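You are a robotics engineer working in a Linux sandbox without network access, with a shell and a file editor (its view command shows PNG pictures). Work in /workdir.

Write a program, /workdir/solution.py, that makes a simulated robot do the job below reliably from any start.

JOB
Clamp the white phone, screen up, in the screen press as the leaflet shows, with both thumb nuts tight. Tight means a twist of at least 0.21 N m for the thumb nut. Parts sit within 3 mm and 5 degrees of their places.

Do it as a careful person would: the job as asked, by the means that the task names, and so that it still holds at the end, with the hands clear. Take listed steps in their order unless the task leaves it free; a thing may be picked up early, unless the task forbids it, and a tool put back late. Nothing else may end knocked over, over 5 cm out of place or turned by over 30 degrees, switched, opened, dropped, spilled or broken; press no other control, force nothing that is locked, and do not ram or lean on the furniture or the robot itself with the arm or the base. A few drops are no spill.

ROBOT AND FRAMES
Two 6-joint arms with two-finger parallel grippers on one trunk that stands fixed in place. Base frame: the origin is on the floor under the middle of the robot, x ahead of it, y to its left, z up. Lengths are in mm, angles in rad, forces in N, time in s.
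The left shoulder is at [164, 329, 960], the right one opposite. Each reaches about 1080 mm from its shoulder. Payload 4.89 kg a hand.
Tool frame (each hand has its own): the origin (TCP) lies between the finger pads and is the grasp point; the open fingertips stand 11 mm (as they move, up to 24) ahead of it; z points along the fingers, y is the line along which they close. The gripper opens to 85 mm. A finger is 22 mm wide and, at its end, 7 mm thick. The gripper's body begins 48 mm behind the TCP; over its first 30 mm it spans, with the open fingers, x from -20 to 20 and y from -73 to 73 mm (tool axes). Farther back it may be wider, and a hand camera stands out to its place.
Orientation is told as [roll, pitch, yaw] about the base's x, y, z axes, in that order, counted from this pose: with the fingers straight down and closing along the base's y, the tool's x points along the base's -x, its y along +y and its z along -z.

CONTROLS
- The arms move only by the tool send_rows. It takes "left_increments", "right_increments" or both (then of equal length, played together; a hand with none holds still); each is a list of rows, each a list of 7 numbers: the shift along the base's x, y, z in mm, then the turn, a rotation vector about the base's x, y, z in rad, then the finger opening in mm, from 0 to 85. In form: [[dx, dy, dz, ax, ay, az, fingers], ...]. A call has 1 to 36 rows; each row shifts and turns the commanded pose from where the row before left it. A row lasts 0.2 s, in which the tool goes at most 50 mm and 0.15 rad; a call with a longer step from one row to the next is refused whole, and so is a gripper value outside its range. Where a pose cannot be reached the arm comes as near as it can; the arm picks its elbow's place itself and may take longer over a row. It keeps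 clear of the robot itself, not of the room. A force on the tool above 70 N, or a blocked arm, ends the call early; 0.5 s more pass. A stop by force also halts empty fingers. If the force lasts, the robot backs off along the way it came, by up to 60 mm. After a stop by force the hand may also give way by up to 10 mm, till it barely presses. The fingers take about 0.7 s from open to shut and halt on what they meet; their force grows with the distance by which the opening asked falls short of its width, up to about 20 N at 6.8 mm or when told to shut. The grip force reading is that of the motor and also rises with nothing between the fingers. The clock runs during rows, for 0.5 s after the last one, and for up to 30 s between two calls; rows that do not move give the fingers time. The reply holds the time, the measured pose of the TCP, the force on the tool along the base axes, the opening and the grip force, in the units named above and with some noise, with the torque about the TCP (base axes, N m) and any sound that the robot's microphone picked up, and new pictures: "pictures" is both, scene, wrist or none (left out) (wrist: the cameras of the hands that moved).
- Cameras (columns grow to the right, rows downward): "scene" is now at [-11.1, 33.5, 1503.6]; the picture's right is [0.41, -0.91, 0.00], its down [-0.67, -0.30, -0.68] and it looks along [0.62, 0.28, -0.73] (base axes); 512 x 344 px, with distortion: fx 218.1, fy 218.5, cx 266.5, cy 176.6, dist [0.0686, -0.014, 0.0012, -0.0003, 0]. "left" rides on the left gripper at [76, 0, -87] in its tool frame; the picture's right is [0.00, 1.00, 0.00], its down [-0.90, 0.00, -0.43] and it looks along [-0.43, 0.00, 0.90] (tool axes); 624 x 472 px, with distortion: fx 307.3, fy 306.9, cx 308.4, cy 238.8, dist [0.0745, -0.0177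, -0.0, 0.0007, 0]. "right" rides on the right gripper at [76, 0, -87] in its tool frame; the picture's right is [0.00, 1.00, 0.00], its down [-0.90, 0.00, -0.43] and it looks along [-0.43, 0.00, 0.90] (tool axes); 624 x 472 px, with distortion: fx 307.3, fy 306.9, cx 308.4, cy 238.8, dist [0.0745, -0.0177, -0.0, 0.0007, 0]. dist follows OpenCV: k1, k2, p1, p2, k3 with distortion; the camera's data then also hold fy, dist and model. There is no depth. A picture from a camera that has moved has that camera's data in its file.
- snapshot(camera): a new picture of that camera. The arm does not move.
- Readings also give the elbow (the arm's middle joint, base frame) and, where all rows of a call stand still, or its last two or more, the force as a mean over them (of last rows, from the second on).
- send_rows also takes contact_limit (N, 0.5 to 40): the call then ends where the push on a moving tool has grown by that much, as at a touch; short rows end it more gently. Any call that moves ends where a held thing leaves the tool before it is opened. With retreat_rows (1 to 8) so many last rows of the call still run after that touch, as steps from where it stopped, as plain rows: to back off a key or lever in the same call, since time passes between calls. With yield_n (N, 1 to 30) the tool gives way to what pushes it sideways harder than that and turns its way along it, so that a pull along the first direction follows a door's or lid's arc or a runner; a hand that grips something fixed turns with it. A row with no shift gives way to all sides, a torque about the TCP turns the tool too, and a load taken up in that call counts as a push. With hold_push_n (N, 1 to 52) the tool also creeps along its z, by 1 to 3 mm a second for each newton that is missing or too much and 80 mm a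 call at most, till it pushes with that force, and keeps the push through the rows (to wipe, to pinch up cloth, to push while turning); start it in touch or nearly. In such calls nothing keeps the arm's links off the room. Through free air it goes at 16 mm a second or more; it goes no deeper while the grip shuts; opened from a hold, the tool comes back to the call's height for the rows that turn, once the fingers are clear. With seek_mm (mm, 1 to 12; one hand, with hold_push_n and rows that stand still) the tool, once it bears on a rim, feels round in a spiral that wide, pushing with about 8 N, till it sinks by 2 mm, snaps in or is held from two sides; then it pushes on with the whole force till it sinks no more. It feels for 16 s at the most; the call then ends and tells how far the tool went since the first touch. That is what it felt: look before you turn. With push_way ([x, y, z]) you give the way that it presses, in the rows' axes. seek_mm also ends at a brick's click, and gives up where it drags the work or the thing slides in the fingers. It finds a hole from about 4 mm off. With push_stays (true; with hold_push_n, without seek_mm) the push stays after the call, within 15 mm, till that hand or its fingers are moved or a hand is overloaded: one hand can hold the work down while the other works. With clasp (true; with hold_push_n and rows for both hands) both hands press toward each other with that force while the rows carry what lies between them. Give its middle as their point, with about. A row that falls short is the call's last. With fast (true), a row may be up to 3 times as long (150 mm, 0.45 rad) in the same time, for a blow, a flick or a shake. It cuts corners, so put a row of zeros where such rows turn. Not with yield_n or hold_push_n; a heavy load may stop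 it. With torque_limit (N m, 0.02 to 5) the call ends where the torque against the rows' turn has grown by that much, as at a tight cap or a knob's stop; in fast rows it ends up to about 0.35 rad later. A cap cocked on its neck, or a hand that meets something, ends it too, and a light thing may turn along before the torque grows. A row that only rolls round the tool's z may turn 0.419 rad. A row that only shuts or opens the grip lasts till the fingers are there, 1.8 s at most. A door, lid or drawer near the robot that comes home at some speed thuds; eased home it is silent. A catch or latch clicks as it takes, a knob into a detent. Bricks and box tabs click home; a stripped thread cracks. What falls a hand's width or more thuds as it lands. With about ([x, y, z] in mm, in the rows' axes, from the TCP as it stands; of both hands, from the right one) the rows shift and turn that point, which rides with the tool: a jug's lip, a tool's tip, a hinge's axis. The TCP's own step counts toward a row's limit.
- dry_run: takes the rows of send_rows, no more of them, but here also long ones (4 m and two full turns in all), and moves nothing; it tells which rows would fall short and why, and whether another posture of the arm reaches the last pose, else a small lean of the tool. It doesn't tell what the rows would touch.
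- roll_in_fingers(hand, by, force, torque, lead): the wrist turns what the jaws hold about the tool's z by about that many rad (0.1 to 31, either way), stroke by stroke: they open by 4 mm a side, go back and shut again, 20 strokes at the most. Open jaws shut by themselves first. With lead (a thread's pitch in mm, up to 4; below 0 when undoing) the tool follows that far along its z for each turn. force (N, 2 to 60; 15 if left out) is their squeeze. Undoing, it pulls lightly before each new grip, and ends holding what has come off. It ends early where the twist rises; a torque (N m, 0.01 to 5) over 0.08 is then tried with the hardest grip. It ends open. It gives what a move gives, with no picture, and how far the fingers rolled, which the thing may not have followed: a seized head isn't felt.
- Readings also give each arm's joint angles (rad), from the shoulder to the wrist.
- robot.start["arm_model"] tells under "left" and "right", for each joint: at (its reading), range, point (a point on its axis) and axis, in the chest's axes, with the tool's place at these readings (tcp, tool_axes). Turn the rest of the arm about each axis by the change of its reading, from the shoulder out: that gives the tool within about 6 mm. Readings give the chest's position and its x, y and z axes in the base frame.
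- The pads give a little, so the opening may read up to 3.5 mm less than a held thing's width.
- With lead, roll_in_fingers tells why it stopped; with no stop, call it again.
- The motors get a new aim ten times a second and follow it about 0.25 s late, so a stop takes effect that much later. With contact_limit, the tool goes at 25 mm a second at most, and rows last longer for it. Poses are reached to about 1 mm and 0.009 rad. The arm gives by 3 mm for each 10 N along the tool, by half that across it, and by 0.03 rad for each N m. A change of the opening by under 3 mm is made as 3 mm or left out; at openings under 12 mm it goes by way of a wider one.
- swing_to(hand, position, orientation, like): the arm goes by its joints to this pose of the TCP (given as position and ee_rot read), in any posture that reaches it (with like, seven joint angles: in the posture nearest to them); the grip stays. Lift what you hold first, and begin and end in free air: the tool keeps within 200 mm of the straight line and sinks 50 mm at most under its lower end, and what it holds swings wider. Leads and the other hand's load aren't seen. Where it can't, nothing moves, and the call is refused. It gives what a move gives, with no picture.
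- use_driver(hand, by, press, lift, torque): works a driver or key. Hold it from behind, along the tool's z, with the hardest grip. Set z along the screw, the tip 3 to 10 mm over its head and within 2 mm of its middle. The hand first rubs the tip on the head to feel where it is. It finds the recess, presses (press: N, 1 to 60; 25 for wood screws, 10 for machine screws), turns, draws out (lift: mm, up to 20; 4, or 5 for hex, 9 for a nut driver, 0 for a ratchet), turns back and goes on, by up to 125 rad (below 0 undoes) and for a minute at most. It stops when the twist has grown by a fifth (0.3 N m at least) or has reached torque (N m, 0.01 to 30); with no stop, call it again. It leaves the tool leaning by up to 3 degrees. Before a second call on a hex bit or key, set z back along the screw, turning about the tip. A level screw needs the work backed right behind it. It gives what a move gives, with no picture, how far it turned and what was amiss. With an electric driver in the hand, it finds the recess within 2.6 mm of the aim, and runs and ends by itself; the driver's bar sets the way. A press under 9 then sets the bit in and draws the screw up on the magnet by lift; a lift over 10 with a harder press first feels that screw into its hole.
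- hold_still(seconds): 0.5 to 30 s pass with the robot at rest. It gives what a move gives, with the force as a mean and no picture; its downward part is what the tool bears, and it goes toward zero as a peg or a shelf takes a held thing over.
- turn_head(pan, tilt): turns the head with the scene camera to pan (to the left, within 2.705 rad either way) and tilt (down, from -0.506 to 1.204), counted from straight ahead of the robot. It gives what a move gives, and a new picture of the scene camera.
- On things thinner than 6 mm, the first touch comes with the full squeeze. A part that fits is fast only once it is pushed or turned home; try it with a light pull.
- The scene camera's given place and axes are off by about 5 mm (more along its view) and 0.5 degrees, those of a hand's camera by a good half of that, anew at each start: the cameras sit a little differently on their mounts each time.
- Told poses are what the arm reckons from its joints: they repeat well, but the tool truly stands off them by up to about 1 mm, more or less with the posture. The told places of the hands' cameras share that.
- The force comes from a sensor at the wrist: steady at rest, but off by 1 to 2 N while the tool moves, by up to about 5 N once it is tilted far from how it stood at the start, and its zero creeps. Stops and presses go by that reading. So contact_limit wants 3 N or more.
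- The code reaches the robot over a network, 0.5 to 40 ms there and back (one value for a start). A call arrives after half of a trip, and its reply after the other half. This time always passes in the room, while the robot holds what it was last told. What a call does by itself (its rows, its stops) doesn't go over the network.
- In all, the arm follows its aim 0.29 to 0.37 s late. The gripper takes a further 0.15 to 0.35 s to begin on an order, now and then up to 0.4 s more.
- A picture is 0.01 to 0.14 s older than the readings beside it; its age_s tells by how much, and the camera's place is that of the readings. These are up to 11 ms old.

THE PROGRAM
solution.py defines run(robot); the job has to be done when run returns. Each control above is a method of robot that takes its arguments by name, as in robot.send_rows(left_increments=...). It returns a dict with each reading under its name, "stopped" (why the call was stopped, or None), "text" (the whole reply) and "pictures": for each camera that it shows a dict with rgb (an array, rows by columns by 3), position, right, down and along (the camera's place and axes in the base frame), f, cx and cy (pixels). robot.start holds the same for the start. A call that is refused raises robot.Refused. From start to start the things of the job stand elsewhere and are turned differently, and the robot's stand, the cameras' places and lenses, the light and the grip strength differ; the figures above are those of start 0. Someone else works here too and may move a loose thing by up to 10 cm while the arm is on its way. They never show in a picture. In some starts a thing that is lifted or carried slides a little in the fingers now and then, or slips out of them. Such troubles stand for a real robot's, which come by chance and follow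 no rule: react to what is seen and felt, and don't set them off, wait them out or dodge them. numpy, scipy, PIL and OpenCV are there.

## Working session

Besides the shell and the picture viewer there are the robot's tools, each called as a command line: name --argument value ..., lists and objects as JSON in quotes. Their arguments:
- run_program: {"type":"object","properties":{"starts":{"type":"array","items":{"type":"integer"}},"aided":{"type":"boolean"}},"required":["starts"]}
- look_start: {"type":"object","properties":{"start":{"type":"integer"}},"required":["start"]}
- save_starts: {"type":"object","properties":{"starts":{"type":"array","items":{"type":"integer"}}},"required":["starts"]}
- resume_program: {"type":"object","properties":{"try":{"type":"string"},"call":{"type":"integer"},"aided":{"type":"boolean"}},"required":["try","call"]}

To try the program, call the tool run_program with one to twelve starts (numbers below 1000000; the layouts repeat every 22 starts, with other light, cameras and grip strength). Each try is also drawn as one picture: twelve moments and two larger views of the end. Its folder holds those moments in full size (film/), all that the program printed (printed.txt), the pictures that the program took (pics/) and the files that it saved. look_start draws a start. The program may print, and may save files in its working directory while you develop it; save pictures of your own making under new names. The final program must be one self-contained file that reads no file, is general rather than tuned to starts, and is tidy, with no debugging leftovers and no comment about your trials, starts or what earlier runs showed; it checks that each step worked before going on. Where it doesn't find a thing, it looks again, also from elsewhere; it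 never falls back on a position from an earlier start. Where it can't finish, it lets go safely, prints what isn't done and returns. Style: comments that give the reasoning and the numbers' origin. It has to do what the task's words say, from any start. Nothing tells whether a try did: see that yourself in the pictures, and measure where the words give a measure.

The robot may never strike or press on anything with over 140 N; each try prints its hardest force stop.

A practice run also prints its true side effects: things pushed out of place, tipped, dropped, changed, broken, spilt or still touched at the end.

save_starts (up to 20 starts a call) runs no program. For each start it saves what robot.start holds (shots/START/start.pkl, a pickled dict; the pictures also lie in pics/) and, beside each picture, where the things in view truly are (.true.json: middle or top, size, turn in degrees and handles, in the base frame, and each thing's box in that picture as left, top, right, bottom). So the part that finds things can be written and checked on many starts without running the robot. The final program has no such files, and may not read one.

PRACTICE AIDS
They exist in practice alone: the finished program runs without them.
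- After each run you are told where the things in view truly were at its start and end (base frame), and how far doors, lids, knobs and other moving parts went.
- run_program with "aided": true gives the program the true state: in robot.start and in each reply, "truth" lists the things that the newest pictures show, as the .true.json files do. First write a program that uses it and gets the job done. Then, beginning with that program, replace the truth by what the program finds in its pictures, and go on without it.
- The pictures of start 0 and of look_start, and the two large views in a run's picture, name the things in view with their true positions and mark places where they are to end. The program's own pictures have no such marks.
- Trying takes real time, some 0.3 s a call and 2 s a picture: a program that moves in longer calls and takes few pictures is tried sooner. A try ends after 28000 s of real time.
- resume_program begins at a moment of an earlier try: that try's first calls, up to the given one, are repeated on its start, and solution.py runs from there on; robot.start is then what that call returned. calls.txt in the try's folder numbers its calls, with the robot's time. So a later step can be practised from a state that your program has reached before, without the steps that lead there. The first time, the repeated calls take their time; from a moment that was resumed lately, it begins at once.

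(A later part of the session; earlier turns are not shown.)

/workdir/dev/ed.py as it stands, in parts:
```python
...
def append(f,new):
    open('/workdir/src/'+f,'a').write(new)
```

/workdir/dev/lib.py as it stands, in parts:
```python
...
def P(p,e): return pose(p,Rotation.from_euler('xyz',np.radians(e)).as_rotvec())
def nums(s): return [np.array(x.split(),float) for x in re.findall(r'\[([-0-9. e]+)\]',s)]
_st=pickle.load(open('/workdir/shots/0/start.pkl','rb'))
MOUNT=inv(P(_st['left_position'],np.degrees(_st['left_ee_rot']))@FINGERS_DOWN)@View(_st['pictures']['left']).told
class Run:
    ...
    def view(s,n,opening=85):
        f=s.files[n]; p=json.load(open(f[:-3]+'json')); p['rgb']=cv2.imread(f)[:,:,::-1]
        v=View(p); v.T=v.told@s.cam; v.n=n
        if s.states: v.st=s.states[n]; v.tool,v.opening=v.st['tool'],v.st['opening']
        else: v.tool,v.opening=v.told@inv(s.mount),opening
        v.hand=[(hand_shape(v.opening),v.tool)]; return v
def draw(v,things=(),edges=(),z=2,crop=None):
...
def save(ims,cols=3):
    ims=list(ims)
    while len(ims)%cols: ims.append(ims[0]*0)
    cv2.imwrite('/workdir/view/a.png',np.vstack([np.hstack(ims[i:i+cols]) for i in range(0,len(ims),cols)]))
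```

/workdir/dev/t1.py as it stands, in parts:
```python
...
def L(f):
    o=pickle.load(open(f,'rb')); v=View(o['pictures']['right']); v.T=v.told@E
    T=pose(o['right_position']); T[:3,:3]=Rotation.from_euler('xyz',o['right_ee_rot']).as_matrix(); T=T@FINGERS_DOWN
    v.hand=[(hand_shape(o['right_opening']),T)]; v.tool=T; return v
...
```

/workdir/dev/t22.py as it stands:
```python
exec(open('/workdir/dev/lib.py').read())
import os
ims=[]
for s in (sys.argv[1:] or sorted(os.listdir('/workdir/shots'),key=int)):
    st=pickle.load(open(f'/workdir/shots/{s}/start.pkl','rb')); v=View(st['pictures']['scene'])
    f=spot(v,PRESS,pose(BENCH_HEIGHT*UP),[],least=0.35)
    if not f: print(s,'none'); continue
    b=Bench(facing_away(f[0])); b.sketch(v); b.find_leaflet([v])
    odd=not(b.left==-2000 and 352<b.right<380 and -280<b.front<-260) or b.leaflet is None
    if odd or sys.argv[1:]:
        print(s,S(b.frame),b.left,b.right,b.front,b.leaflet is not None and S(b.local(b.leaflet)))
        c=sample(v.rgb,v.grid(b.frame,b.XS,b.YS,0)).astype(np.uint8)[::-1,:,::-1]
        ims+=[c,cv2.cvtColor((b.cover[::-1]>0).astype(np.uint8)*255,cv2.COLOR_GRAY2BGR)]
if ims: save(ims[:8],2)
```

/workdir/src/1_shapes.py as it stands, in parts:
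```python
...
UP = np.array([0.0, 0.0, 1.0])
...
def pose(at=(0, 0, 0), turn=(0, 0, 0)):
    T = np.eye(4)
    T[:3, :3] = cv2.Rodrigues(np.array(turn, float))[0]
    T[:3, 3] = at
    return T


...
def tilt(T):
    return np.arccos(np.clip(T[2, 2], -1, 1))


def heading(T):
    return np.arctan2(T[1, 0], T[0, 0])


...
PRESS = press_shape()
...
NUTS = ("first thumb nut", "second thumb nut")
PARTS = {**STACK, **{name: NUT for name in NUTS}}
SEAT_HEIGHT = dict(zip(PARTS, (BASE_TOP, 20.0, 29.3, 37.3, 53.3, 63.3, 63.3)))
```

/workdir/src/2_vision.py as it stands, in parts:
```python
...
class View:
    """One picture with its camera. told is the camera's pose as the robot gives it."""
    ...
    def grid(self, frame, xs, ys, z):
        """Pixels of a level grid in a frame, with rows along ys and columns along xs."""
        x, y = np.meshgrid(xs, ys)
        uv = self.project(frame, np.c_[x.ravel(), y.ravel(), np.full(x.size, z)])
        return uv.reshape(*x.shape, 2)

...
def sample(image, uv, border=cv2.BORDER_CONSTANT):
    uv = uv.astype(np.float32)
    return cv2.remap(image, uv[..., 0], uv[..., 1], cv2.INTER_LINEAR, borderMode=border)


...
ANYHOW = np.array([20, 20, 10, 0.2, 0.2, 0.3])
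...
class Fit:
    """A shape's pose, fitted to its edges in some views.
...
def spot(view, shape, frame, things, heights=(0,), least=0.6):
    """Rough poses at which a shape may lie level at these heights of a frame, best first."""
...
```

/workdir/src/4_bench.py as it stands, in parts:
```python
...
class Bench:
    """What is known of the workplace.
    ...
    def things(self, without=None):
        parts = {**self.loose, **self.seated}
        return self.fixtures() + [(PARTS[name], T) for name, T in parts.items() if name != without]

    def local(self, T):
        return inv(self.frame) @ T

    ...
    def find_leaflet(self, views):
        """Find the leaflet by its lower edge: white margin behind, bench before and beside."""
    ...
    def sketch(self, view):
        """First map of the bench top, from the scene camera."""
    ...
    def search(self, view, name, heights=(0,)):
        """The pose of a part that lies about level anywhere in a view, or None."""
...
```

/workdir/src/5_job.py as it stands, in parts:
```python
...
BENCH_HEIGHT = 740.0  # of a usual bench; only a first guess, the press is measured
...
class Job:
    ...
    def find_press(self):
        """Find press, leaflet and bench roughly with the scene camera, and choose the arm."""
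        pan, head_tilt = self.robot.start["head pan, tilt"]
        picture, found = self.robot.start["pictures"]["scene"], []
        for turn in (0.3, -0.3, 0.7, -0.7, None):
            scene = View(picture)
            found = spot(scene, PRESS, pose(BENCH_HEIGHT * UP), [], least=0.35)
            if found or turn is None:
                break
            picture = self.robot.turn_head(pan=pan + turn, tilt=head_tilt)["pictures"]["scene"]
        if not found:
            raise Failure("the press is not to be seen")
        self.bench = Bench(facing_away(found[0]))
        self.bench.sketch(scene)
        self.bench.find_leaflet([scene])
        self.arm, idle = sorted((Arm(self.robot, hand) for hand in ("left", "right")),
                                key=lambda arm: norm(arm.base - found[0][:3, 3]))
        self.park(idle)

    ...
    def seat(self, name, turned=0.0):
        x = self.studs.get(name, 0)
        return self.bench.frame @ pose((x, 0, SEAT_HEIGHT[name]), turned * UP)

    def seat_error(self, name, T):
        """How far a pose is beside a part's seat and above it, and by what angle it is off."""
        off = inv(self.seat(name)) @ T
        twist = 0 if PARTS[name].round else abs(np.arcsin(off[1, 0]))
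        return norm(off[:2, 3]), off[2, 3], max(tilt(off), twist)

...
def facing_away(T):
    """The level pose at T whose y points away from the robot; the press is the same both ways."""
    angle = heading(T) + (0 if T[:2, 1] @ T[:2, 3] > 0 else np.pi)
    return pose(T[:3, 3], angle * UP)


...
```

View /workdir/view/a.png

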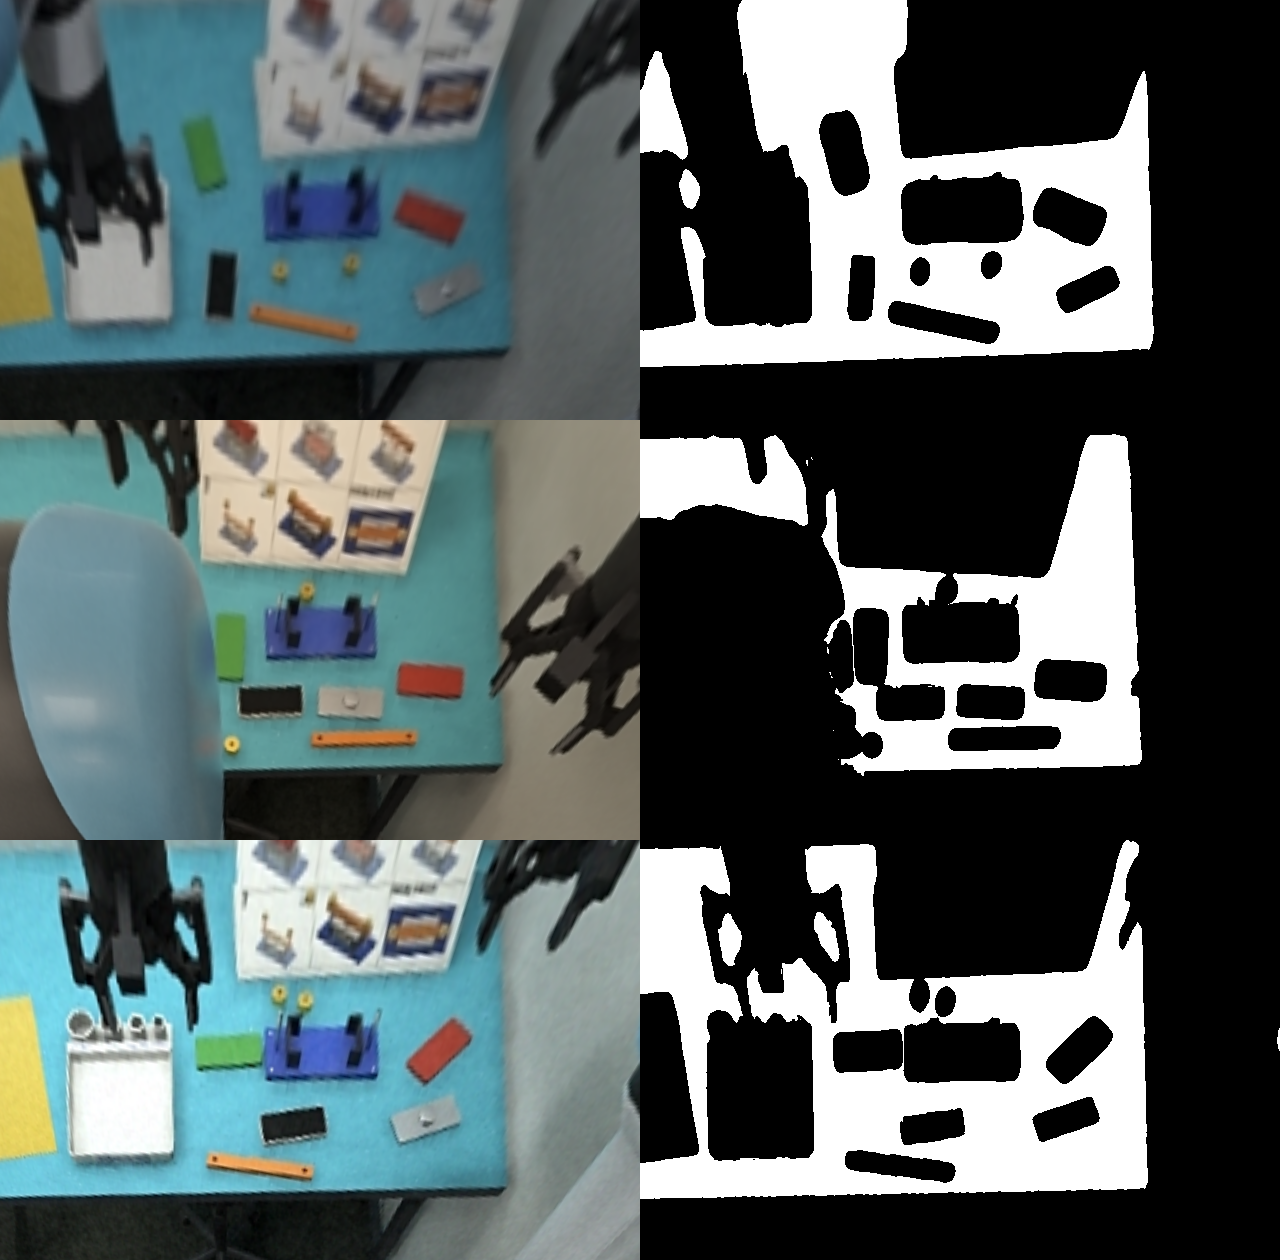

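save_starts --starts '[119,120,121,122,123,124,125,126,127,128,129,130,131,132,133,134,135,136,137,138]'

```text
shots/119: start.pkl, pics/000_scene.true.json, pics/000_right.true.json, pics/000_left.true.json
shots/120: start.pkl, pics/000_scene.true.json, pics/000_right.true.json, pics/000_left.true.json
shots/121: start.pkl, pics/000_scene.true.json, pics/000_right.true.json, pics/000_left.true.json
shots/122: start.pkl, pics/000_scene.true.json, pics/000_right.true.json, pics/000_left.true.json
shots/123: start.pkl, pics/000_scene.true.json, pics/000_right.true.json, pics/000_left.true.json
shots/124: start.pkl, pics/000_scene.true.json, pics/000_right.true.json, pics/000_left.true.json
shots/125: start.pkl, pics/000_scene.true.json, pics/000_right.true.json, pics/000_left.true.json
shots/126: start.pkl, pics/000_scene.true.json, pics/000_right.true.json, pics/000_left.true.json
shots/127: start.pkl, pics/000_scene.true.json, pics/000_right.true.json, pics/000_left.true.json
shots/128: start.pkl, pics/000_scene.true.json, pics/000_right.true.json, pics/000_left.true.json
shots/129: start.pkl, pics/000_scene.true.json, pics/000_right.true.json, pics/000_left.true.json
shots/130: start.pkl, pics/000_scene.true.json, pics/000_right.true.json, pics/000_left.true.json
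shots/131: start.pkl, pics/000_scene.true.json, pics/000_right.true.json, pics/000_left.true.json
shots/132: start.pkl, pics/000_scene.true.json, pics/000_right.true.json, pics/000_left.true.json
shots/133: start.pkl, pics/000_scene.true.json, pics/000_right.true.json, pics/000_left.true.json
shots/134: start.pkl, pics/000_scene.true.json, pics/000_right.true.json, pics/000_left.true.json
shots/135: start.pkl, pics/000_scene.true.json, pics/000_right.true.json, pics/000_left.true.json
shots/136: start.pkl, pics/000_scene.true.json, pics/000_right.true.json, pics/000_left.true.json
shots/137: start.pkl, pics/000_scene.true.json, pics/000_right.true.json, pics/000_left.true.json
shots/138: start.pkl, pics/000_scene.true.json, pics/000_right.true.json, pics/000_left.true.json
```

save_starts --starts '[139,140,141,142,143,147,154,169,176,191,198,213,220,235,242,257,264,279,286,301]'

```text
shots/139: start.pkl, pics/000_scene.true.json, pics/000_right.true.json, pics/000_left.true.json
shots/140: start.pkl, pics/000_scene.true.json, pics/000_right.true.json, pics/000_left.true.json
shots/141: start.pkl, pics/000_scene.true.json, pics/000_right.true.json, pics/000_left.true.json
shots/142: start.pkl, pics/000_scene.true.json, pics/000_right.true.json, pics/000_left.true.json
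shots/143: start.pkl, pics/000_scene.true.json, pics/000_right.true.json, pics/000_left.true.json
shots/147: start.pkl, pics/000_scene.true.json, pics/000_right.true.json, pics/000_left.true.json
shots/154: start.pkl, pics/000_scene.true.json, pics/000_right.true.json, pics/000_left.true.json
shots/169: start.pkl, pics/000_scene.true.json, pics/000_right.true.json, pics/000_left.true.json
shots/176: start.pkl, pics/000_scene.true.json, pics/000_right.true.json, pics/000_left.true.json
shots/191: start.pkl, pics/000_scene.true.json, pics/000_right.true.json, pics/000_left.true.json
shots/198: start.pkl, pics/000_scene.true.json, pics/000_right.true.json, pics/000_left.true.json
shots/213: start.pkl, pics/000_scene.true.json, pics/000_right.true.json, pics/000_left.true.json
shots/220: start.pkl, pics/000_scene.true.json, pics/000_right.true.json, pics/000_left.true.json
shots/235: start.pkl, pics/000_scene.true.json, pics/000_right.true.json, pics/000_left.true.json
shots/242: start.pkl, pics/000_scene.true.json, pics/000_right.true.json, pics/000_left.true.json
shots/257: start.pkl, pics/000_scene.true.json, pics/000_right.true.json, pics/000_left.true.json
shots/264: start.pkl, pics/000_scene.true.json, pics/000_right.true.json, pics/000_left.true.json
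shots/279: start.pkl, pics/000_scene.true.json, pics/000_right.true.json, pics/000_left.true.json
shots/286: start.pkl, pics/000_scene.true.json, pics/000_right.true.json, pics/000_left.true.json
shots/301: start.pkl, pics/000_scene.true.json, pics/000_right.true.json, pics/000_left.true.json
```

```bash
cd /workdir && cat > dev/t23.py <<'E'
exec(open('/workdir/dev/lib.py').read())
import os
rows=[]
for s in sorted(os.listdir('/workdir/shots'),key=int):
    st=pickle.load(open(f'/workdir/shots/{s}/start.pkl','rb')); v=View(st['pictures']['scene'])
    f=spot(v,PRESS,pose(BENCH_HEIGHT*UP),[],least=0.35)
    if not f: print(s,'none'); continue
    b=Bench(facing_away(f[0])); b.sketch(v); b.find_leaflet([v]); bare=b.cover>0
    c=sample(v.rgb,v.grid(b.frame,b.XS,b.YS,0)); hsv=cv2.cvtColor(c,cv2.COLOR_RGB2HSV)
    rows.append((int(s)%22,int(s),bare[:,:50].mean()*100,bare[:,-50:].mean()*100,b.right,b.front,*np.median(hsv[bare],0),*b.frame[:2,3],np.degrees(heading(b.frame)),*(b.local(b.leaflet)[:2,3] if b.leaflet is not None else (0,0))))
r=np.array(sorted(rows)); print(len(r)); print(r.min(0)); print(r.max(0)); print(r[np.isin(r[:,0],(0,15))].round(0))
for k in range(22): q=r[r[:,0]==k]; print(k,np.ptp(q[:,9:],axis=0).round(),end=';')
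E
python3 dev/t23.py
```

```text
82
[   0.      0.      0.      0.    348.4  -278.    171.96    0.38  121.94  708.01 -324.7   -91.77 -110.      2.  ]
[  21.    301.     52.22    0.86 2000.   -260.    193.45    0.54  207.75  930.96  512.97  -44.58  576.    208.  ]
[[   0.    0.   10.    0.  374. -272.  189.    0.  154.  750.  498.  -47.  -68.  198.]
 [   0.  110.   20.    0.  370. -270.  185.    0.  189.  726.  492.  -45.  -68.  196.]
 [   0.  132.   24.    0.  380. -276.  193.    1.  178.  742.  497.  -45.  -66.  204.]
 [   0.  154.    9.    0.  364. -272.  183.    0.  145.  731.  496.  -47.  -72.  192.]
 [   0.  176.    0.    0.  368. -270.  182.    0.  204.  726.  502.  -47.  -74.  190.]
 [   0.  198.    9.    0.  372. -268.  187.    0.  161.  718.  504.  -45.  -68.  196.]
 [   0.  220.    9.    0.  368. -270.  187.    0.  148.  725.  492.  -47.  -74.  190.]
 [   0.  242.    0.    0.  366. -266.  186.    0.  158.  713.  501.  -45.  -68.  190.]
 [   0.  264.    6.    0.  372. -272.  181.    0.  150.  745.  507.  -45.  -72.  198.]
 [   0.  286.   28.    0.  376. -274.  186.    0.  164.  733.  501.  -47.  -72.  194.]
 [  15.   15.   18.    0.  356. -260.  179.    0.  141.  708.  482.  -47.  -14.  136.]
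 [  15.  103.   20.    0.  372. -270.  184.    0.  142.  740.  498.  -45.  -26.  148.]
 [  15.  125.    9.    0.  368. -270.  180.    0.  143.  722.  504.  -47.  -32.  146.]
 [  15.  147.    0.    0.  376. -278.  189.    0.  179.  738.  513.  -47.  -30.  152.]
 [  15.  169.    2.    0.  374. -270.  183.    0.  180.  738.  500.  -45.    0.  144.]
 [  15.  191.    8.    0.  370. -268.  187.    0.  150.  718.  498.  -47.  -18.  144.]
 [  15.  213.    9.    0.  366. -264.  183.    0.  131.  724.  494.  -45.  -24.  146.]
 [  15.  235.    9.    0.  348. -270.  186.    0.  145.  727.  497.  -45.   -6.  148.]
 [  15.  257.    0.    0.  362. -268.  184.    0.  143.  725.  497.  -45.  -28.  144.]
 [  15.  279.   38.    0.  372. -272.  190.    0.  176.  725.  494.  -45.  -24.  144.]
 [  15.  301.    0.    0.  372. -266.  183.    0.  137.  725.  485.  -45.  -24.  146.]]
0 [37. 15.  2.  8. 14.];1 [17.  8.  2.  8.  6.];2 [24. 10.  0.  6.  6.];3 [5. 8. 2. 8. 6.];4 [ 6. 24.  2.  6.  6.];5 [ 8.  2.  2. 32.  4.];6 [ 8. 14.  0.  4.  6.];7 [26. 15.  2. 18.  2.];8 [26. 25.  0.  6.  6.];9 [17.  5.  2. 12. 10.];10 [16. 12.  2.  4.  6.];11 [29.  9.  2.  0. 14.];12 [ 8.  8.  4. 12.  6.];13 [ 16.  19.   4. 682. 156.];14 [15.  1.  2. 20.  6.];15 [32. 31.  2. 32. 16.];16 [13. 24.  0.  6.  4.];17 [27. 17.  2.  6.  6.];18 [ 8. 11.  2. 14.  4.];19 [15. 21.  2.  4.  4.];20 [42. 17.  0.  6. 12.];21 [ 13.  19.   0. 100.  10.];
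```

```bash
cd /workdir && python3 dev/t22.py 13 101 123 21 109 131 | cut -c1-150; python3 dev/t22.py | cut -c1-150; cat > dev/t24.py <<'E'
exec(open('/workdir/dev/lib.py').read())
ims=[]
for s in sys.argv[1:]:
    st=pickle.load(open(f'/workdir/shots/{s}/start.pkl','rb')); im=st['pictures']['scene']['rgb'][:,:,::-1].copy(); cv2.putText(im,s,(5,20),0,0.6,(0,255,255),2); ims.append(im)
    print(s,st['left_position'],st['right_position'],st['head pan, tilt'])
save(ims,3)
E
python3 dev/t24.py 176 242 147 257 301 101 123 109 131
```

```text
13 [ 878.76 -218.05  740.  ] [  0.     0.   -87.67] -2000 376.0 -278.0 [-100.  158.    0.] [ 0.   0.  -4.5]
101 [ 864.82 -232.25  740.  ] [  0.     0.   -91.77] -2000 374.0 -274.0 [-106.  154.    0.] [ 0.  0. -0.]
123 [ 862.66 -213.14  740.  ] [  0.     0.   -89.72] -2000 364.0 -268.0 [576.   2.   0.] [0. 0. 0.]
21 [ 855.08 -223.52  740.  ] [  0.     0.   -89.72] -2000 370.0 -266.0 [ -4. 196.   0.] [ 0.  0. -6.]
109 [ 864.58 -219.8   740.  ] [  0.     0.   -89.72] -2000 364.0 -272.0 [-22. 194.   0.] [ 0.   0.  -7.5]
131 [ 868.54 -204.17  740.  ] [  0.     0.   -89.72] -2000 366.0 -270.0 [ 78. 186.   0.] [ 0.  0. -6.]
11 [ 930.96 -269.49  740.  ] [  0.     0.   -91.77] -2000 382.0 -276.0 [102. 142.   0.] [0. 0. 6.]
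15 [708.01 481.76 740.  ] [  0.     0.   -46.63] -2000 356.0 -260.0 [-14. 136.   0.] [ 0.  0. -3.]
26 [ 857.01 -223.1   740.  ] [  0.     0.   -91.77] -2000 2000 -266.0 [ 46. 168.   0.] [0. 0. 3.]
132 [742.04 497.14 740.  ] [  0.     0.   -44.58] -2000 380.0 -276.0 [-66. 204.   0.] [ 0.  0. -3.]
138 [ 867.94 -219.52  740.  ] [  0.     0.   -89.72] -2000 2000 -270.0 [112. 150.   0.] [0.  0.  7.5]
147 [737.79 512.97 740.  ] [  0.     0.   -46.63] -324.0 376.0 -278.0 [-30. 152.   0.] [ 0.  0. -3.]
176 [725.54 501.77 740.  ] [  0.     0.   -46.63] -306.0 368.0 -270.0 [-74. 190.   0.] [ 0.   0.  -1.5]
235 [727.49 496.98 740.  ] [  0.     0.   -44.58] -2000 348.4 -270.0 [ -6. 148.   0.] [ 0.   0.  -4.5]
242 [713.32 500.83 740.  ] [  0.     0.   -44.58] -332.0 366.0 -266.0 [-68. 190.   0.] [ 0.  0. -3.]
257 [725.21 496.54 740.  ] [  0.     0.   -44.58] -292.0 362.0 -268.0 [-28. 144.   0.] [ 0.   0.  -4.5]
264 [744.58 506.65 740.  ] [  0.     0.   -44.58] -300.0 372.0 -272.0 [-72. 198.   0.] [ 0.  0. -3.]
301 [725.17 485.28 740.  ] [  0.     0.   -44.58] -262.0 372.0 -266.0 [-24. 146.   0.] [ 0.   0.  -4.5]
176 [442.7, 528.2, 1076.9] [560.4, 16.7, 1085.0] [0.553, 0.764]
242 [433.6, 539.3, 1104.4] [557.8, 56.8, 1047.6] [0.407, 0.798]
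147 [428.3, 535.9, 1038.1] [557.7, 58.5, 1047.1] [0.522, 0.766]
257 [416.5, 525.8, 1104.7] [471.9, 46.1, 1013.5] [0.543, 0.77]
301 [367.1, 552.5, 1008.5] [472.0, 42.7, 1015.3] [0.468, 0.785]
101 [609.8, 70.4, 1037.3] [416.3, -375.3, 1089.5] [-0.106, 0.621]
123 [560.5, 6.0, 1041.9] [531.1, -441.8, 1112.4] [-0.316, 0.731]
109 [556.6, 67.9, 1061.0] [397.6, -395.1, 1074.7] [-0.309, 0.74]
131 [560.4, 0.6, 1035.3] [433.1, -356.1, 1011.2] [-0.225, 0.745]
```

View /workdir/view/a.png

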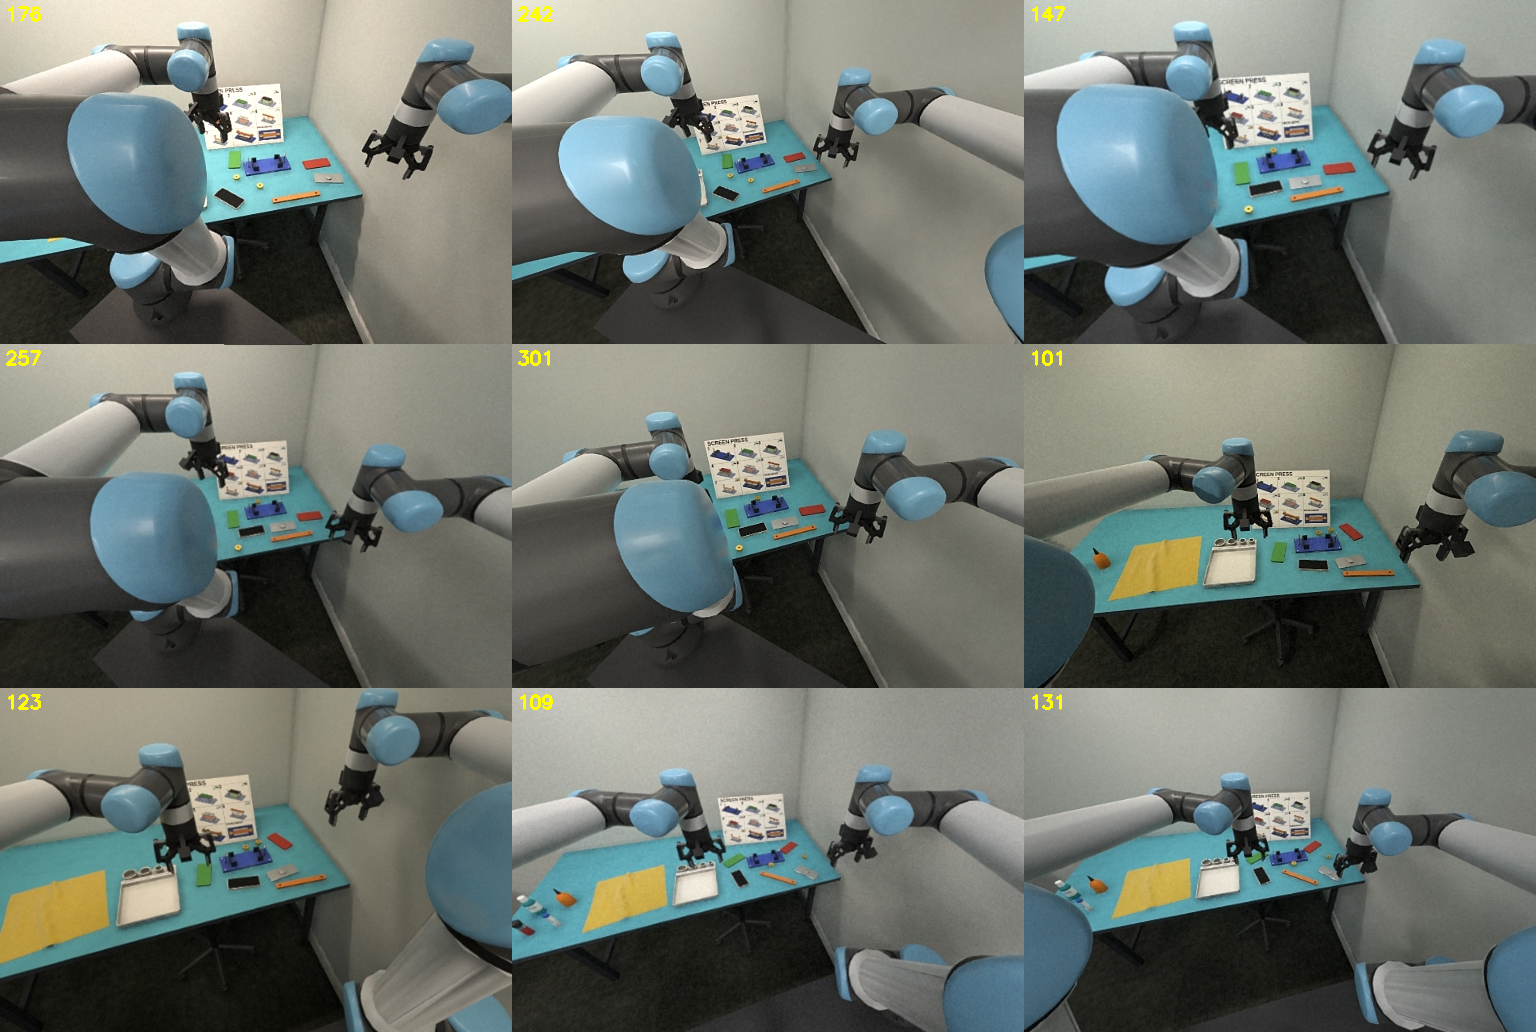

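```bash
cd /workdir && cat > dev/t25.py <<'E'
import sys; A=sys.argv[1:]; sys.argv=['x']
exec(open('/workdir/dev/t16.py').read())
ims=[]
for run in A:
    r=Run(run); n=r.snaps[-1]; j=Job(None); b=j.bench=Bench(r.frame); st=r.states[n]; b.leaflet=st['leaflet']; b.seated=st['seated']; v=r.view(n); o=[]; th=[]
    for name in ("bridge bar",*NUTS):
        f=Fit([v],PARTS[name],j.seat(name),b.things(name),ANYHOW/5); o.append(f'{f.share:.2f} {f.match:.2f} {np.array(j.seat_error(name,f.T))*(1,1,57.3)}'); th.append((PARTS[name],f.T))
    print(run,*o); ims.append(draw(v,th,z=1.4,crop=(60,100,560,330)))
save(ims[:4],2)
E
python3 dev/t25.py 020_start{22,23,24,25,27,28,29,39,41,42,43}; grep -B4 -A3 "cannot be set" runs/020_start29/log.txt | cut -c1-250
```

```text
020_start22 0.50 0.66 [0.68 2.29 2.41] 1.00 1.00 [0.18 0.79 0.92] 1.00 1.00 [0.24 0.05 0.03]
020_start23 0.51 0.50 [0.94 1.76 2.44] 1.00 0.98 [0.21 0.7  0.67] 1.00 1.00 [0.18 0.17 0.25]
020_start24 0.49 0.65 [1.02 2.22 2.93] 1.00 1.00 [0.47 0.74 0.87] 1.00 1.00 [0.43 0.3  0.32]
020_start25 0.49 0.83 [0.44 0.79 0.95] 1.00 0.98 [0.25 0.66 0.75] 1.00 1.00 [0.66 0.24 0.26]
020_start27 0.49 0.83 [0.82 0.38 0.94] 1.00 0.99 [0.2  0.89 1.13] 1.00 1.00 [ 1.02 -0.04  0.13]
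020_start28 0.49 0.73 [0.73 0.89 1.39] 1.00 0.97 [0.23 0.53 0.65] 1.00 1.00 [0.27 0.14 0.2 ]
020_start29 0.48 0.95 [ 0.33 -0.18  0.24] 1.00 0.98 [0.35 0.13 0.4 ] 1.00 1.00 [0.18 0.06 0.18]
020_start39 0.47 0.98 [ 0.15 -0.19  0.4 ] 1.00 0.99 [0.45 0.48 0.82] 1.00 1.00 [0.53 0.22 0.08]
020_start41 0.48 0.86 [0.42 0.74 1.17] 1.00 0.98 [0.14 0.74 0.72] 1.00 1.00 [0.44 0.59 0.59]
020_start42 0.50 0.70 [0.99 0.19 2.05] 1.00 0.99 [0.36 0.55 0.85] 1.00 1.00 [0.28 0.36 0.32]
020_start43 0.49 0.78 [1.15 0.86 1.77] 1.00 1.00 [0.11 0.86 0.99] 1.00 1.00 [0.39 0.13 0.17]
  60.8 #19  locate green pad [904.65 -66.8  739.94] [-0.2 -0.   3.2] local [-147.35   36.93   -0.31] [-0.1 -0.  93. ]
  70.7 #26      send_rows {'contact_limit': 8} [] [924.2, -65.0, 762.9]  F [0.3, 0.1, 0.0] T [-0.03, 0.05, -0.01] 71.2
  74.5 #29  measure_held slid [-1.12 -0.06 -0.22] [-0.  -0.4 -0. ] at [-147.58   37.41   31.27] [ 0.1 -0.4 93.1] m 0.91
  74.5 #29  pick green pad exact=True askew=False cost 4.0 w 59.4 stance [ 20.  -4. -11.] grasp [18.08 -0.05 23.75] [  0.  -20.   -0.1] open 56.8 slack 65 side 322
  74.5 #29  !! set_in the green pad cannot be set in as it is held
  77.4 #31  most_level [ 0.   0.  -0.4] [0. 0. 0.]
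  84.2 #33      send_rows {'contact_limit': 8} [] [883.1, -17.1, 763.3]  F [1.4, -0.7, 5.4] T [-0.08, 0.06, 0.02] 56.8
  87.4 #35  put_aside () done 
```

View /workdir/view/a.png

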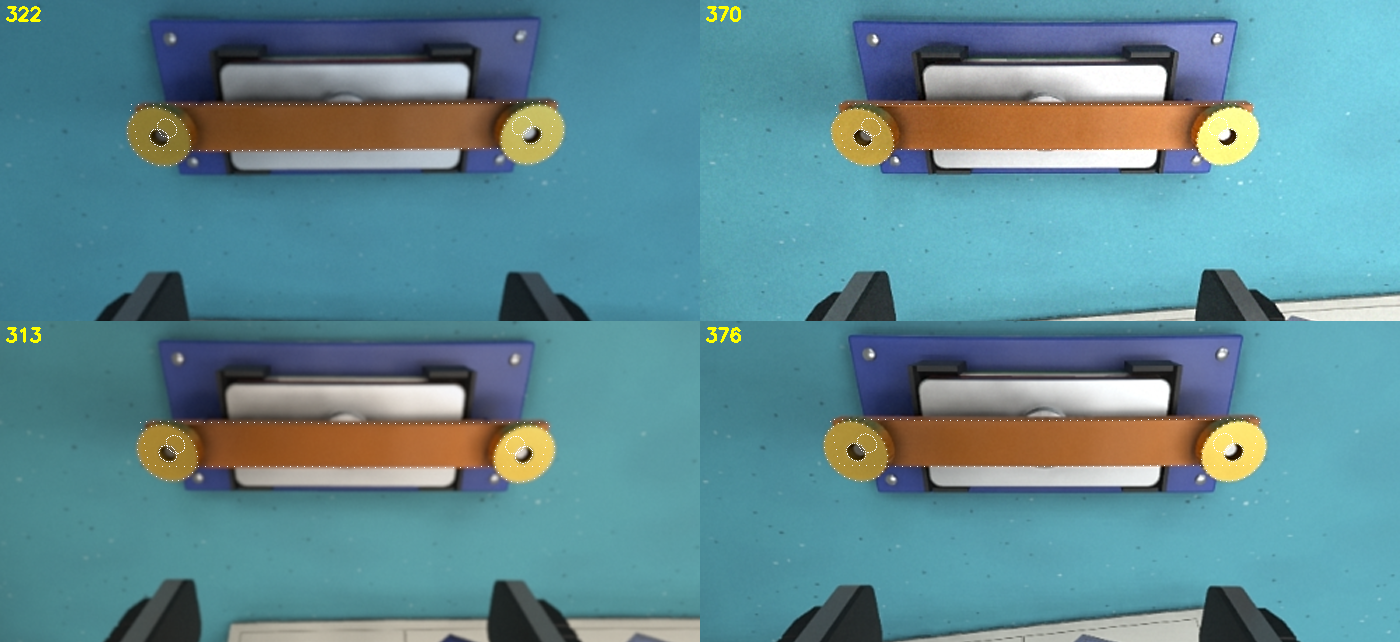

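```bash
cd /workdir && cat > dev/margins.py <<'E'
exec(open('/workdir/dev/lib.py').read())
import collections
D=collections.defaultdict(list); rep=collections.Counter(); M=collections.defaultdict(list)
for f in sorted(glob.glob('/workdir/runs/'+sys.argv[1]+'_start*/log.txt')):
    L=open(f).read().split('\n'); cur=None
    for i,l in enumerate(L):
        if " locate " in l and '!!' not in l: cur=re.search(r'locate ([a-z ]+) \[',l)[1]
        if 'measure_held slid' in l: M[cur].append(float(l.split()[-1]))
        if " set_in (" in l:
            name=l.split("'")[1]; a=[x for x in L[i:] if ' locate ' in x and '!!' not in x]
            if not a: continue
            v=nums(a[0]); T=P(v[2],v[3]); x=dict(zip(NUTS,(-90,90))).get(name,0)
            k=max(j for j in range(i) if ' pick ' in L[j]); n=sum("'contact_limit': 7" in x for x in L[k:i])
            D[name].append((np.hypot(T[0,3]-x,T[1,3]),T[2,3]-SEAT_HEIGHT[name],np.degrees(tilt(T)),n))
for k,v in D.items(): v=np.array(v); print(f'{k:18}',len(v),'min',v.min(0),'max',v.max(0),'lowerings',v[:,3].astype(int),'held match',min(M[k]))
E
python3 dev/margins.py 020; grep -h "roll_in\|locate.*nut" runs/020_start27/log.txt | cut -c1-200
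```

```text
green pad          12 min [ 0.09 -1.29  0.    2.  ] max [ 0.57 -0.53  0.54  2.  ] lowerings [2 2 2 2 2 2 2 2 2 2 2 2] held match 0.79
phone              12 min [ 0.17 -0.24  0.4   2.  ] max [0.99 0.28 1.61 3.  ] lowerings [2 2 2 2 2 2 2 2 3 2 2 2] held match 0.73
red pad            11 min [ 0.14 -0.24  0.36  2.  ] max [0.88 0.56 1.51 2.  ] lowerings [2 2 2 2 2 2 2 2 2 2 2] held match 0.76
pressure plate     11 min [ 0.1  -0.42  0.    2.  ] max [1.01 0.66 1.1  2.  ] lowerings [2 2 2 2 2 2 2 2 2 2 2] held match 0.81
bridge bar         11 min [ 0.05 -0.22  0.2   2.  ] max [1.21 0.4  1.97 2.  ] lowerings [2 2 2 2 2 2 2 2 2 2 2] held match 0.9
first thumb nut    11 min [0.04 6.44 0.   2.  ] max [0.12 7.52 0.   2.  ] lowerings [2 2 2 2 2 2 2 2 2 2 2] held match 0.89
second thumb nut   11 min [0.01 6.51 0.   2.  ] max [0.17 7.48 0.   2.  ] lowerings [2 2 2 2 2 2 2 2 2 2 2] held match 0.87
 273.5 #151 locate first thumb nut [ 930.27 -383.45  742.31] [  0.4  -0.1 -90.1] local [68.31 61.82  0.92] [ 0.4 -0.1 -0. ]
 314.9 #178 locate first thumb nut [ 868.69 -224.94  811.55] [  0.   -0.  -90.1] local [-90.1   -0.    70.18] [ 0. -0. -0.]
 395.3 #188     roll_in_fingers {'lead': 1.25, 'by': 31.0} ['fingers rolled: 19.548', 'strokes: 7'] [868.5, -224.8, 835.5] [-0.003, 0.016, -2.541] F [0.1, -0.3, 0.3] T [0.05, 0.01, -0.02] 41.2
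 407.0 #193 locate first thumb nut [ 868.68 -224.89  807.87] [  0.   -0.  -90.1] local [-90.15  -0.01  66.5 ] [ 0. -0. -0.]
 479.6 #201     roll_in_fingers {'lead': 1.25, 'by': 16.074685666050335} ['fingers rolled: 12.549', 'strokes: 7', 'stopped: it turns too hard, or the strokes slip, at about 0.64 N m'] [868.5, -224.9, 
 486.3 #205 locate first thumb nut [ 868.65 -224.96  804.91] [  0.   -0.  -90.1] local [-90.08  -0.04  63.54] [ 0. -0. -0.]
 490.4 #207 locate second thumb nut [ 726.84 -395.9   742.17] [  0.3  -0.  -90.1] local [  81.07 -141.58    0.78] [0.3 0.  0. ]
 524.4 #226 locate second thumb nut [ 868.4  -405.15  811.64] [  0.    0.  -90.1] local [90.11 -0.01 70.25] [0. 0. 0.]
 605.4 #236     roll_in_fingers {'lead': 1.25, 'by': 31.0} ['fingers rolled: 19.722', 'strokes: 7'] [867.9, -404.9, 836.0] [0.007, 0.017, -2.723] F [-0.9, 0.5, -0.1] T [-0.05, -0.13, -0.01] 43.7
 617.3 #241 locate second thumb nut [ 868.39 -404.99  807.88] [  0.   -0.  -90.1] local [89.95 -0.02 66.49] [ 0. -0. -0.]
 683.9 #248     roll_in_fingers {'lead': 1.25, 'by': 16.037842590905512} ['fingers rolled: 16.04', 'strokes: 6'] [868.3, -405.4, 832.9] [-0.01, -0.007, -2.182] F [0.4, 0.2, -0.5] T [-0.01, 0.04, 0.0] 
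 694.2 #252 locate second thumb nut [ 868.38 -405.05  804.52] [  0.   -0.  -90.1] local [90.01 -0.03 63.13] [ 0. -0. -0.]
 713.9 #258     roll_in_fingers {'lead': 1.25, 'by': 2.6, 'torque': 0.24} ['fingers rolled: 2.601', 'strokes: 2'] [868.4, -404.7, 831.2] [0.0, 0.003, -1.3] F [0.4, 0.8, -0.1] T [-0.1, 0.04, 0.01] 42.1
 739.3 #264     roll_in_fingers {'lead': 1.25, 'by': 2.6, 'torque': 0.24} ['fingers rolled: 0.297', 'strokes: 2', 'stopped: the twist at the wrist rose to the torque asked for'] [868.3, -224.9, 832.4]
 757.5 #271     roll_in_fingers {'lead': 1.25, 'by': 2.6, 'torque': 0.24} ['fingers rolled: 2.601', 'strokes: 2'] [868.4, -404.9, 831.6] [0.0, -0.002, -1.302] F [0.0, 0.1, 0.2] T [-0.02, -0.01, 0.0] 4
 787.6 #282     roll_in_fingers {'lead': 1.25, 'by': 2.6, 'torque': 0.24} ['fingers rolled: 0.297', 'strokes: 2', 'stopped: the twist at the wrist rose to the torque asked for'] [868.4, -225.1, 831.4]
 805.9 #289     roll_in_fingers {'lead': 1.25, 'by': 2.6, 'torque': 0.24} ['fingers rolled: 2.601', 'strokes: 2'] [868.5, -405.1, 831.7] [0.0, -0.002, -1.299] F [0.2, 0.1, -0.4] T [-0.01, 0.0, 0.01] 4
 833.1 #297     roll_in_fingers {'lead': 1.25, 'by': 2.6, 'torque': 0.24} ['fingers rolled: 0.297', 'strokes: 2', 'stopped: the twist at the wrist rose to the torque asked for'] [868.8, -224.7, 831.8]
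 855.9 #303     roll_in_fingers {'lead': 1.25, 'by': 2.6, 'torque': 0.24} ['fingers rolled: 0.279', 'strokes: 2', 'stopped: the twist at the wrist rose to the torque asked for'] [868.5, -404.5, 831.5]
 879.3 #310     roll_in_fingers {'lead': 1.25, 'by': 2.6, 'torque': 0.24} ['fingers rolled: 0.297', 'strokes: 2', 'stopped: the twist at the wrist rose to the torque asked for'] [868.4, -225.3, 830.3]
 901.7 #316     roll_in_fingers {'lead': 1.25, 'by': 1.6, 'torque': 0.36} ['fingers rolled: 0.349', 'strokes: 2', 'stopped: the twist at the wrist rose to the torque asked for'] [868.6, -404.7, 831.6]
 923.5 #322     roll_in_fingers {'lead': 1.25, 'by': 1.6, 'torque': 0.36} ['fingers rolled: 0.332', 'strokes: 2', 'stopped: the twist at the wrist rose to the torque asked for'] [868.2, -224.8, 832.2]
 946.5 #328     roll_in_fingers {'lead': 1.25, 'by': 1.6, 'torque': 0.36} ['fingers rolled: 0.367', 'strokes: 2', 'stopped: the twist at the wrist rose to the torque asked for'] [868.6, -404.7, 831.5]
 969.0 #335     roll_in_fingers {'lead': 1.25, 'by': 1.6, 'torque': 0.36} ['fingers rolled: 0.157', 'strokes: 2', 'stopped: the twist at the wrist rose to the torque asked for'] [867.9, -225.7, 830.2]
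 993.3 #342     roll_in_fingers {'lead': 1.25, 'by': 1.6, 'torque': 0.24} ['fingers rolled: 0.384', 'strokes: 2', 'stopped: the twist at the wrist rose to the torque asked for'] [869.0, -404.2, 831.6]
1017.5 #350     roll_in_fingers {'lead': 1.25, 'by': 1.6, 'torque': 0.24} ['fingers rolled: 0.279', 'strokes: 2', 'stopped: the twist at the wrist rose to the torque asked for'] [868.2, -225.2, 832.1]
```

```bash
cd /workdir && cat > dev/rolls.py <<'E'
import glob,re,sys
for f in sorted(glob.glob('/workdir/runs/'+sys.argv[1]+'_start*/log.txt')):
    o=[]
    for l in open(f):
        if ' locate ' in l and 'nut' in l and '!!' not in l:
            v=[float(x) for x in l.split('local [')[1].split(']')[0].split()]
            if v[2]>55: o.append(f'{"L" if v[0]<0 else "R"}{v[2]:.1f}')
        if 'roll_in' in l:
            r=float(re.search(r'rolled: ([-0-9.]+)',l)[1]); m=re.search(r'about ([0-9.]+) N',l)
            o.append(f'({r:.1f}'+('T' if 'torque asked' in l else ' h'+m[1] if m else ' ?'+l.split('stopped')[1][:50] if 'stopped' in l else '')+')')
    print(f.split('/')[-2][9:],''.join(o))
E
python3 dev/rolls.py 020; python3 - <<'E'
import json;print(json.load(open('/workdir/shots/0/pics/000_left.true.json')))
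E
```

```text
22 L70.1(19.9)L66.0(13.6)L63.4R70.6(20.2)R66.4(15.5)R63.3(1.4T)(0.2T)(0.3T)(0.3T)(0.3T)(1.0T)(0.3T)(0.0T)
23 L70.1(19.4)L66.6(16.8)L62.9R70.4(19.7)R66.6(16.5)R63.6(0.0T)(0.0T)(0.2T)(0.0T)(0.2T)(0.0T)(0.0T)(0.2T)
24 L70.1(19.5)L66.3(15.3)L63.1R70.4(19.7)R66.6(16.5)R63.1(0.0T)(0.5T)(0.1T)(1.6)(1.6)(0.1T)(0.3T)(0.1T)
25 L70.0(19.4)L66.2(14.8)L63.3R70.8(19.7)R66.9(18.0 h0.50)R63.2(0.2T)(0.2T)(0.3T)(0.3T)(0.3T)(0.3T)(0.3T)(1.0T)
26 
27 L70.2(19.5)L66.5(12.5 h0.64)L63.5R70.2(19.7)R66.5(16.0)R63.1(2.6)(0.3T)(2.6)(0.3T)(2.6)(0.3T)(0.3T)(0.3T)(0.3T)(0.3T)(0.4T)(0.2T)(0.4T)(0.3T)
28 L70.3(19.4)L66.1(14.0)L63.6R70.1(19.7)R65.9(12.9)R63.5(2.6)(2.6)(0.6T)(0.0T)(0.0T)(0.0T)(0.0T)(0.0T)(0.0T)(0.0T)
29 L70.8(19.4)L66.9(18.0)L63.2R69.9(19.7)R66.2(14.5)R63.2(0.3T)(0.0T)(0.7T)(1.0T)(0.0T)(0.9T)(0.0T)(0.0T)
39 L69.9(19.4)L66.1(14.3)L63.6R70.7(19.7)R66.7(17.2)R63.5(0.3T)(0.8T)(1.0T)(0.3T)(1.0T)(1.0T)(0.6T)(0.0T)
41 L70.7(19.5)L66.8(17.8)L63.1R69.8(19.7)R66.0(13.4)R63.4(0.5T)(0.0T)(0.1T)(0.0T)(0.3T)(0.0T)(0.4T)(0.0T)
42 L70.3(19.4)L66.7(17.2)L63.2R70.1(19.7)R66.1(14.3)R63.6(0.8T)(0.1T)(0.4T)(0.1T)(0.3T)(0.1T)(0.2T)(0.3T)
43 L69.7(19.4)L65.9(13.2)L63.5R70.8(19.7)R66.7(17.0)R63.2(0.7T)(0.3T)(0.0T)(0.2T)(0.0T)(0.3T)(0.0T)(0.3T)
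{'time_s': 0.0, 'things': [{'name': 'green pad', 'centre': [687.0, 661.0, 744.0], 'size': [132.0, 60.0, 8.0], 'yaw': -145.0, 'tilt': 0, 'foot_top_z': [740.0, 748.0], 'box': [277, 295, 358, 372]}, {'name': 'white phone', 'centre': [466.0, 522.0, 745.0], 'size': [132.0, 60.0, 10.0], 'yaw': -93.0, 'tilt': 0, 'foot_top_z': [740.0, 749.0], 'box': [135, 160, 259, 217]}, {'name': 'red pad', 'centre': [879.0, 296.0, 744.0], 'size': [132.0, 60.0, 8.0], 'yaw': 134.0, 'tilt': 0, 'foot_top_z': [740.0, 748.0]}, {'name': 'pressure plate', 'centre': [810.0, 207.0, 748.0], 'size': [132.0, 60.0, 16.0], 'yaw': 121.0, 'tilt': 0, 'foot_top_z': [740.0, 756.0], 'box': [-4, 371, 69, 409]}, {'name': 'bridge bar', 'centre': [625.0, 282.0, 745.0], 'size': [212.0, 24.0, 10.0], 'yaw': 135.0, 'tilt': 0, 'foot_top_z': [740.0, 750.0], 'box': [-12, 248, 88, 355]}, {'name': 'thumb nut', 'centre': [582.0, 571.0, 747.0], 'size': [29.0, 29.0, 15.0], 'yaw': -17.0, 'tilt': 0, 'foot_top_z': [740.0, 755.0], 'box': [238, 265, 262, 288]}, {'name': 'thumb nut', 'centre': [593.0, 448.0, 747.0], 'size': [29.0, 29.0, 15.0], 'yaw': 5.0, 'tilt': 0, 'foot_top_z': [740.0, 755.0], 'box': [143, 274, 171, 297]}, {'name': 'cleaning tray', 'centre': [399.0, 732.0, 754.0], 'size': [205.0, 278.0, 28.0], 'yaw': -45.0, 'tilt': 0, 'foot_top_z': [740.0, 768.0], 'box': [221, -7, 555, 266]}]}
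```

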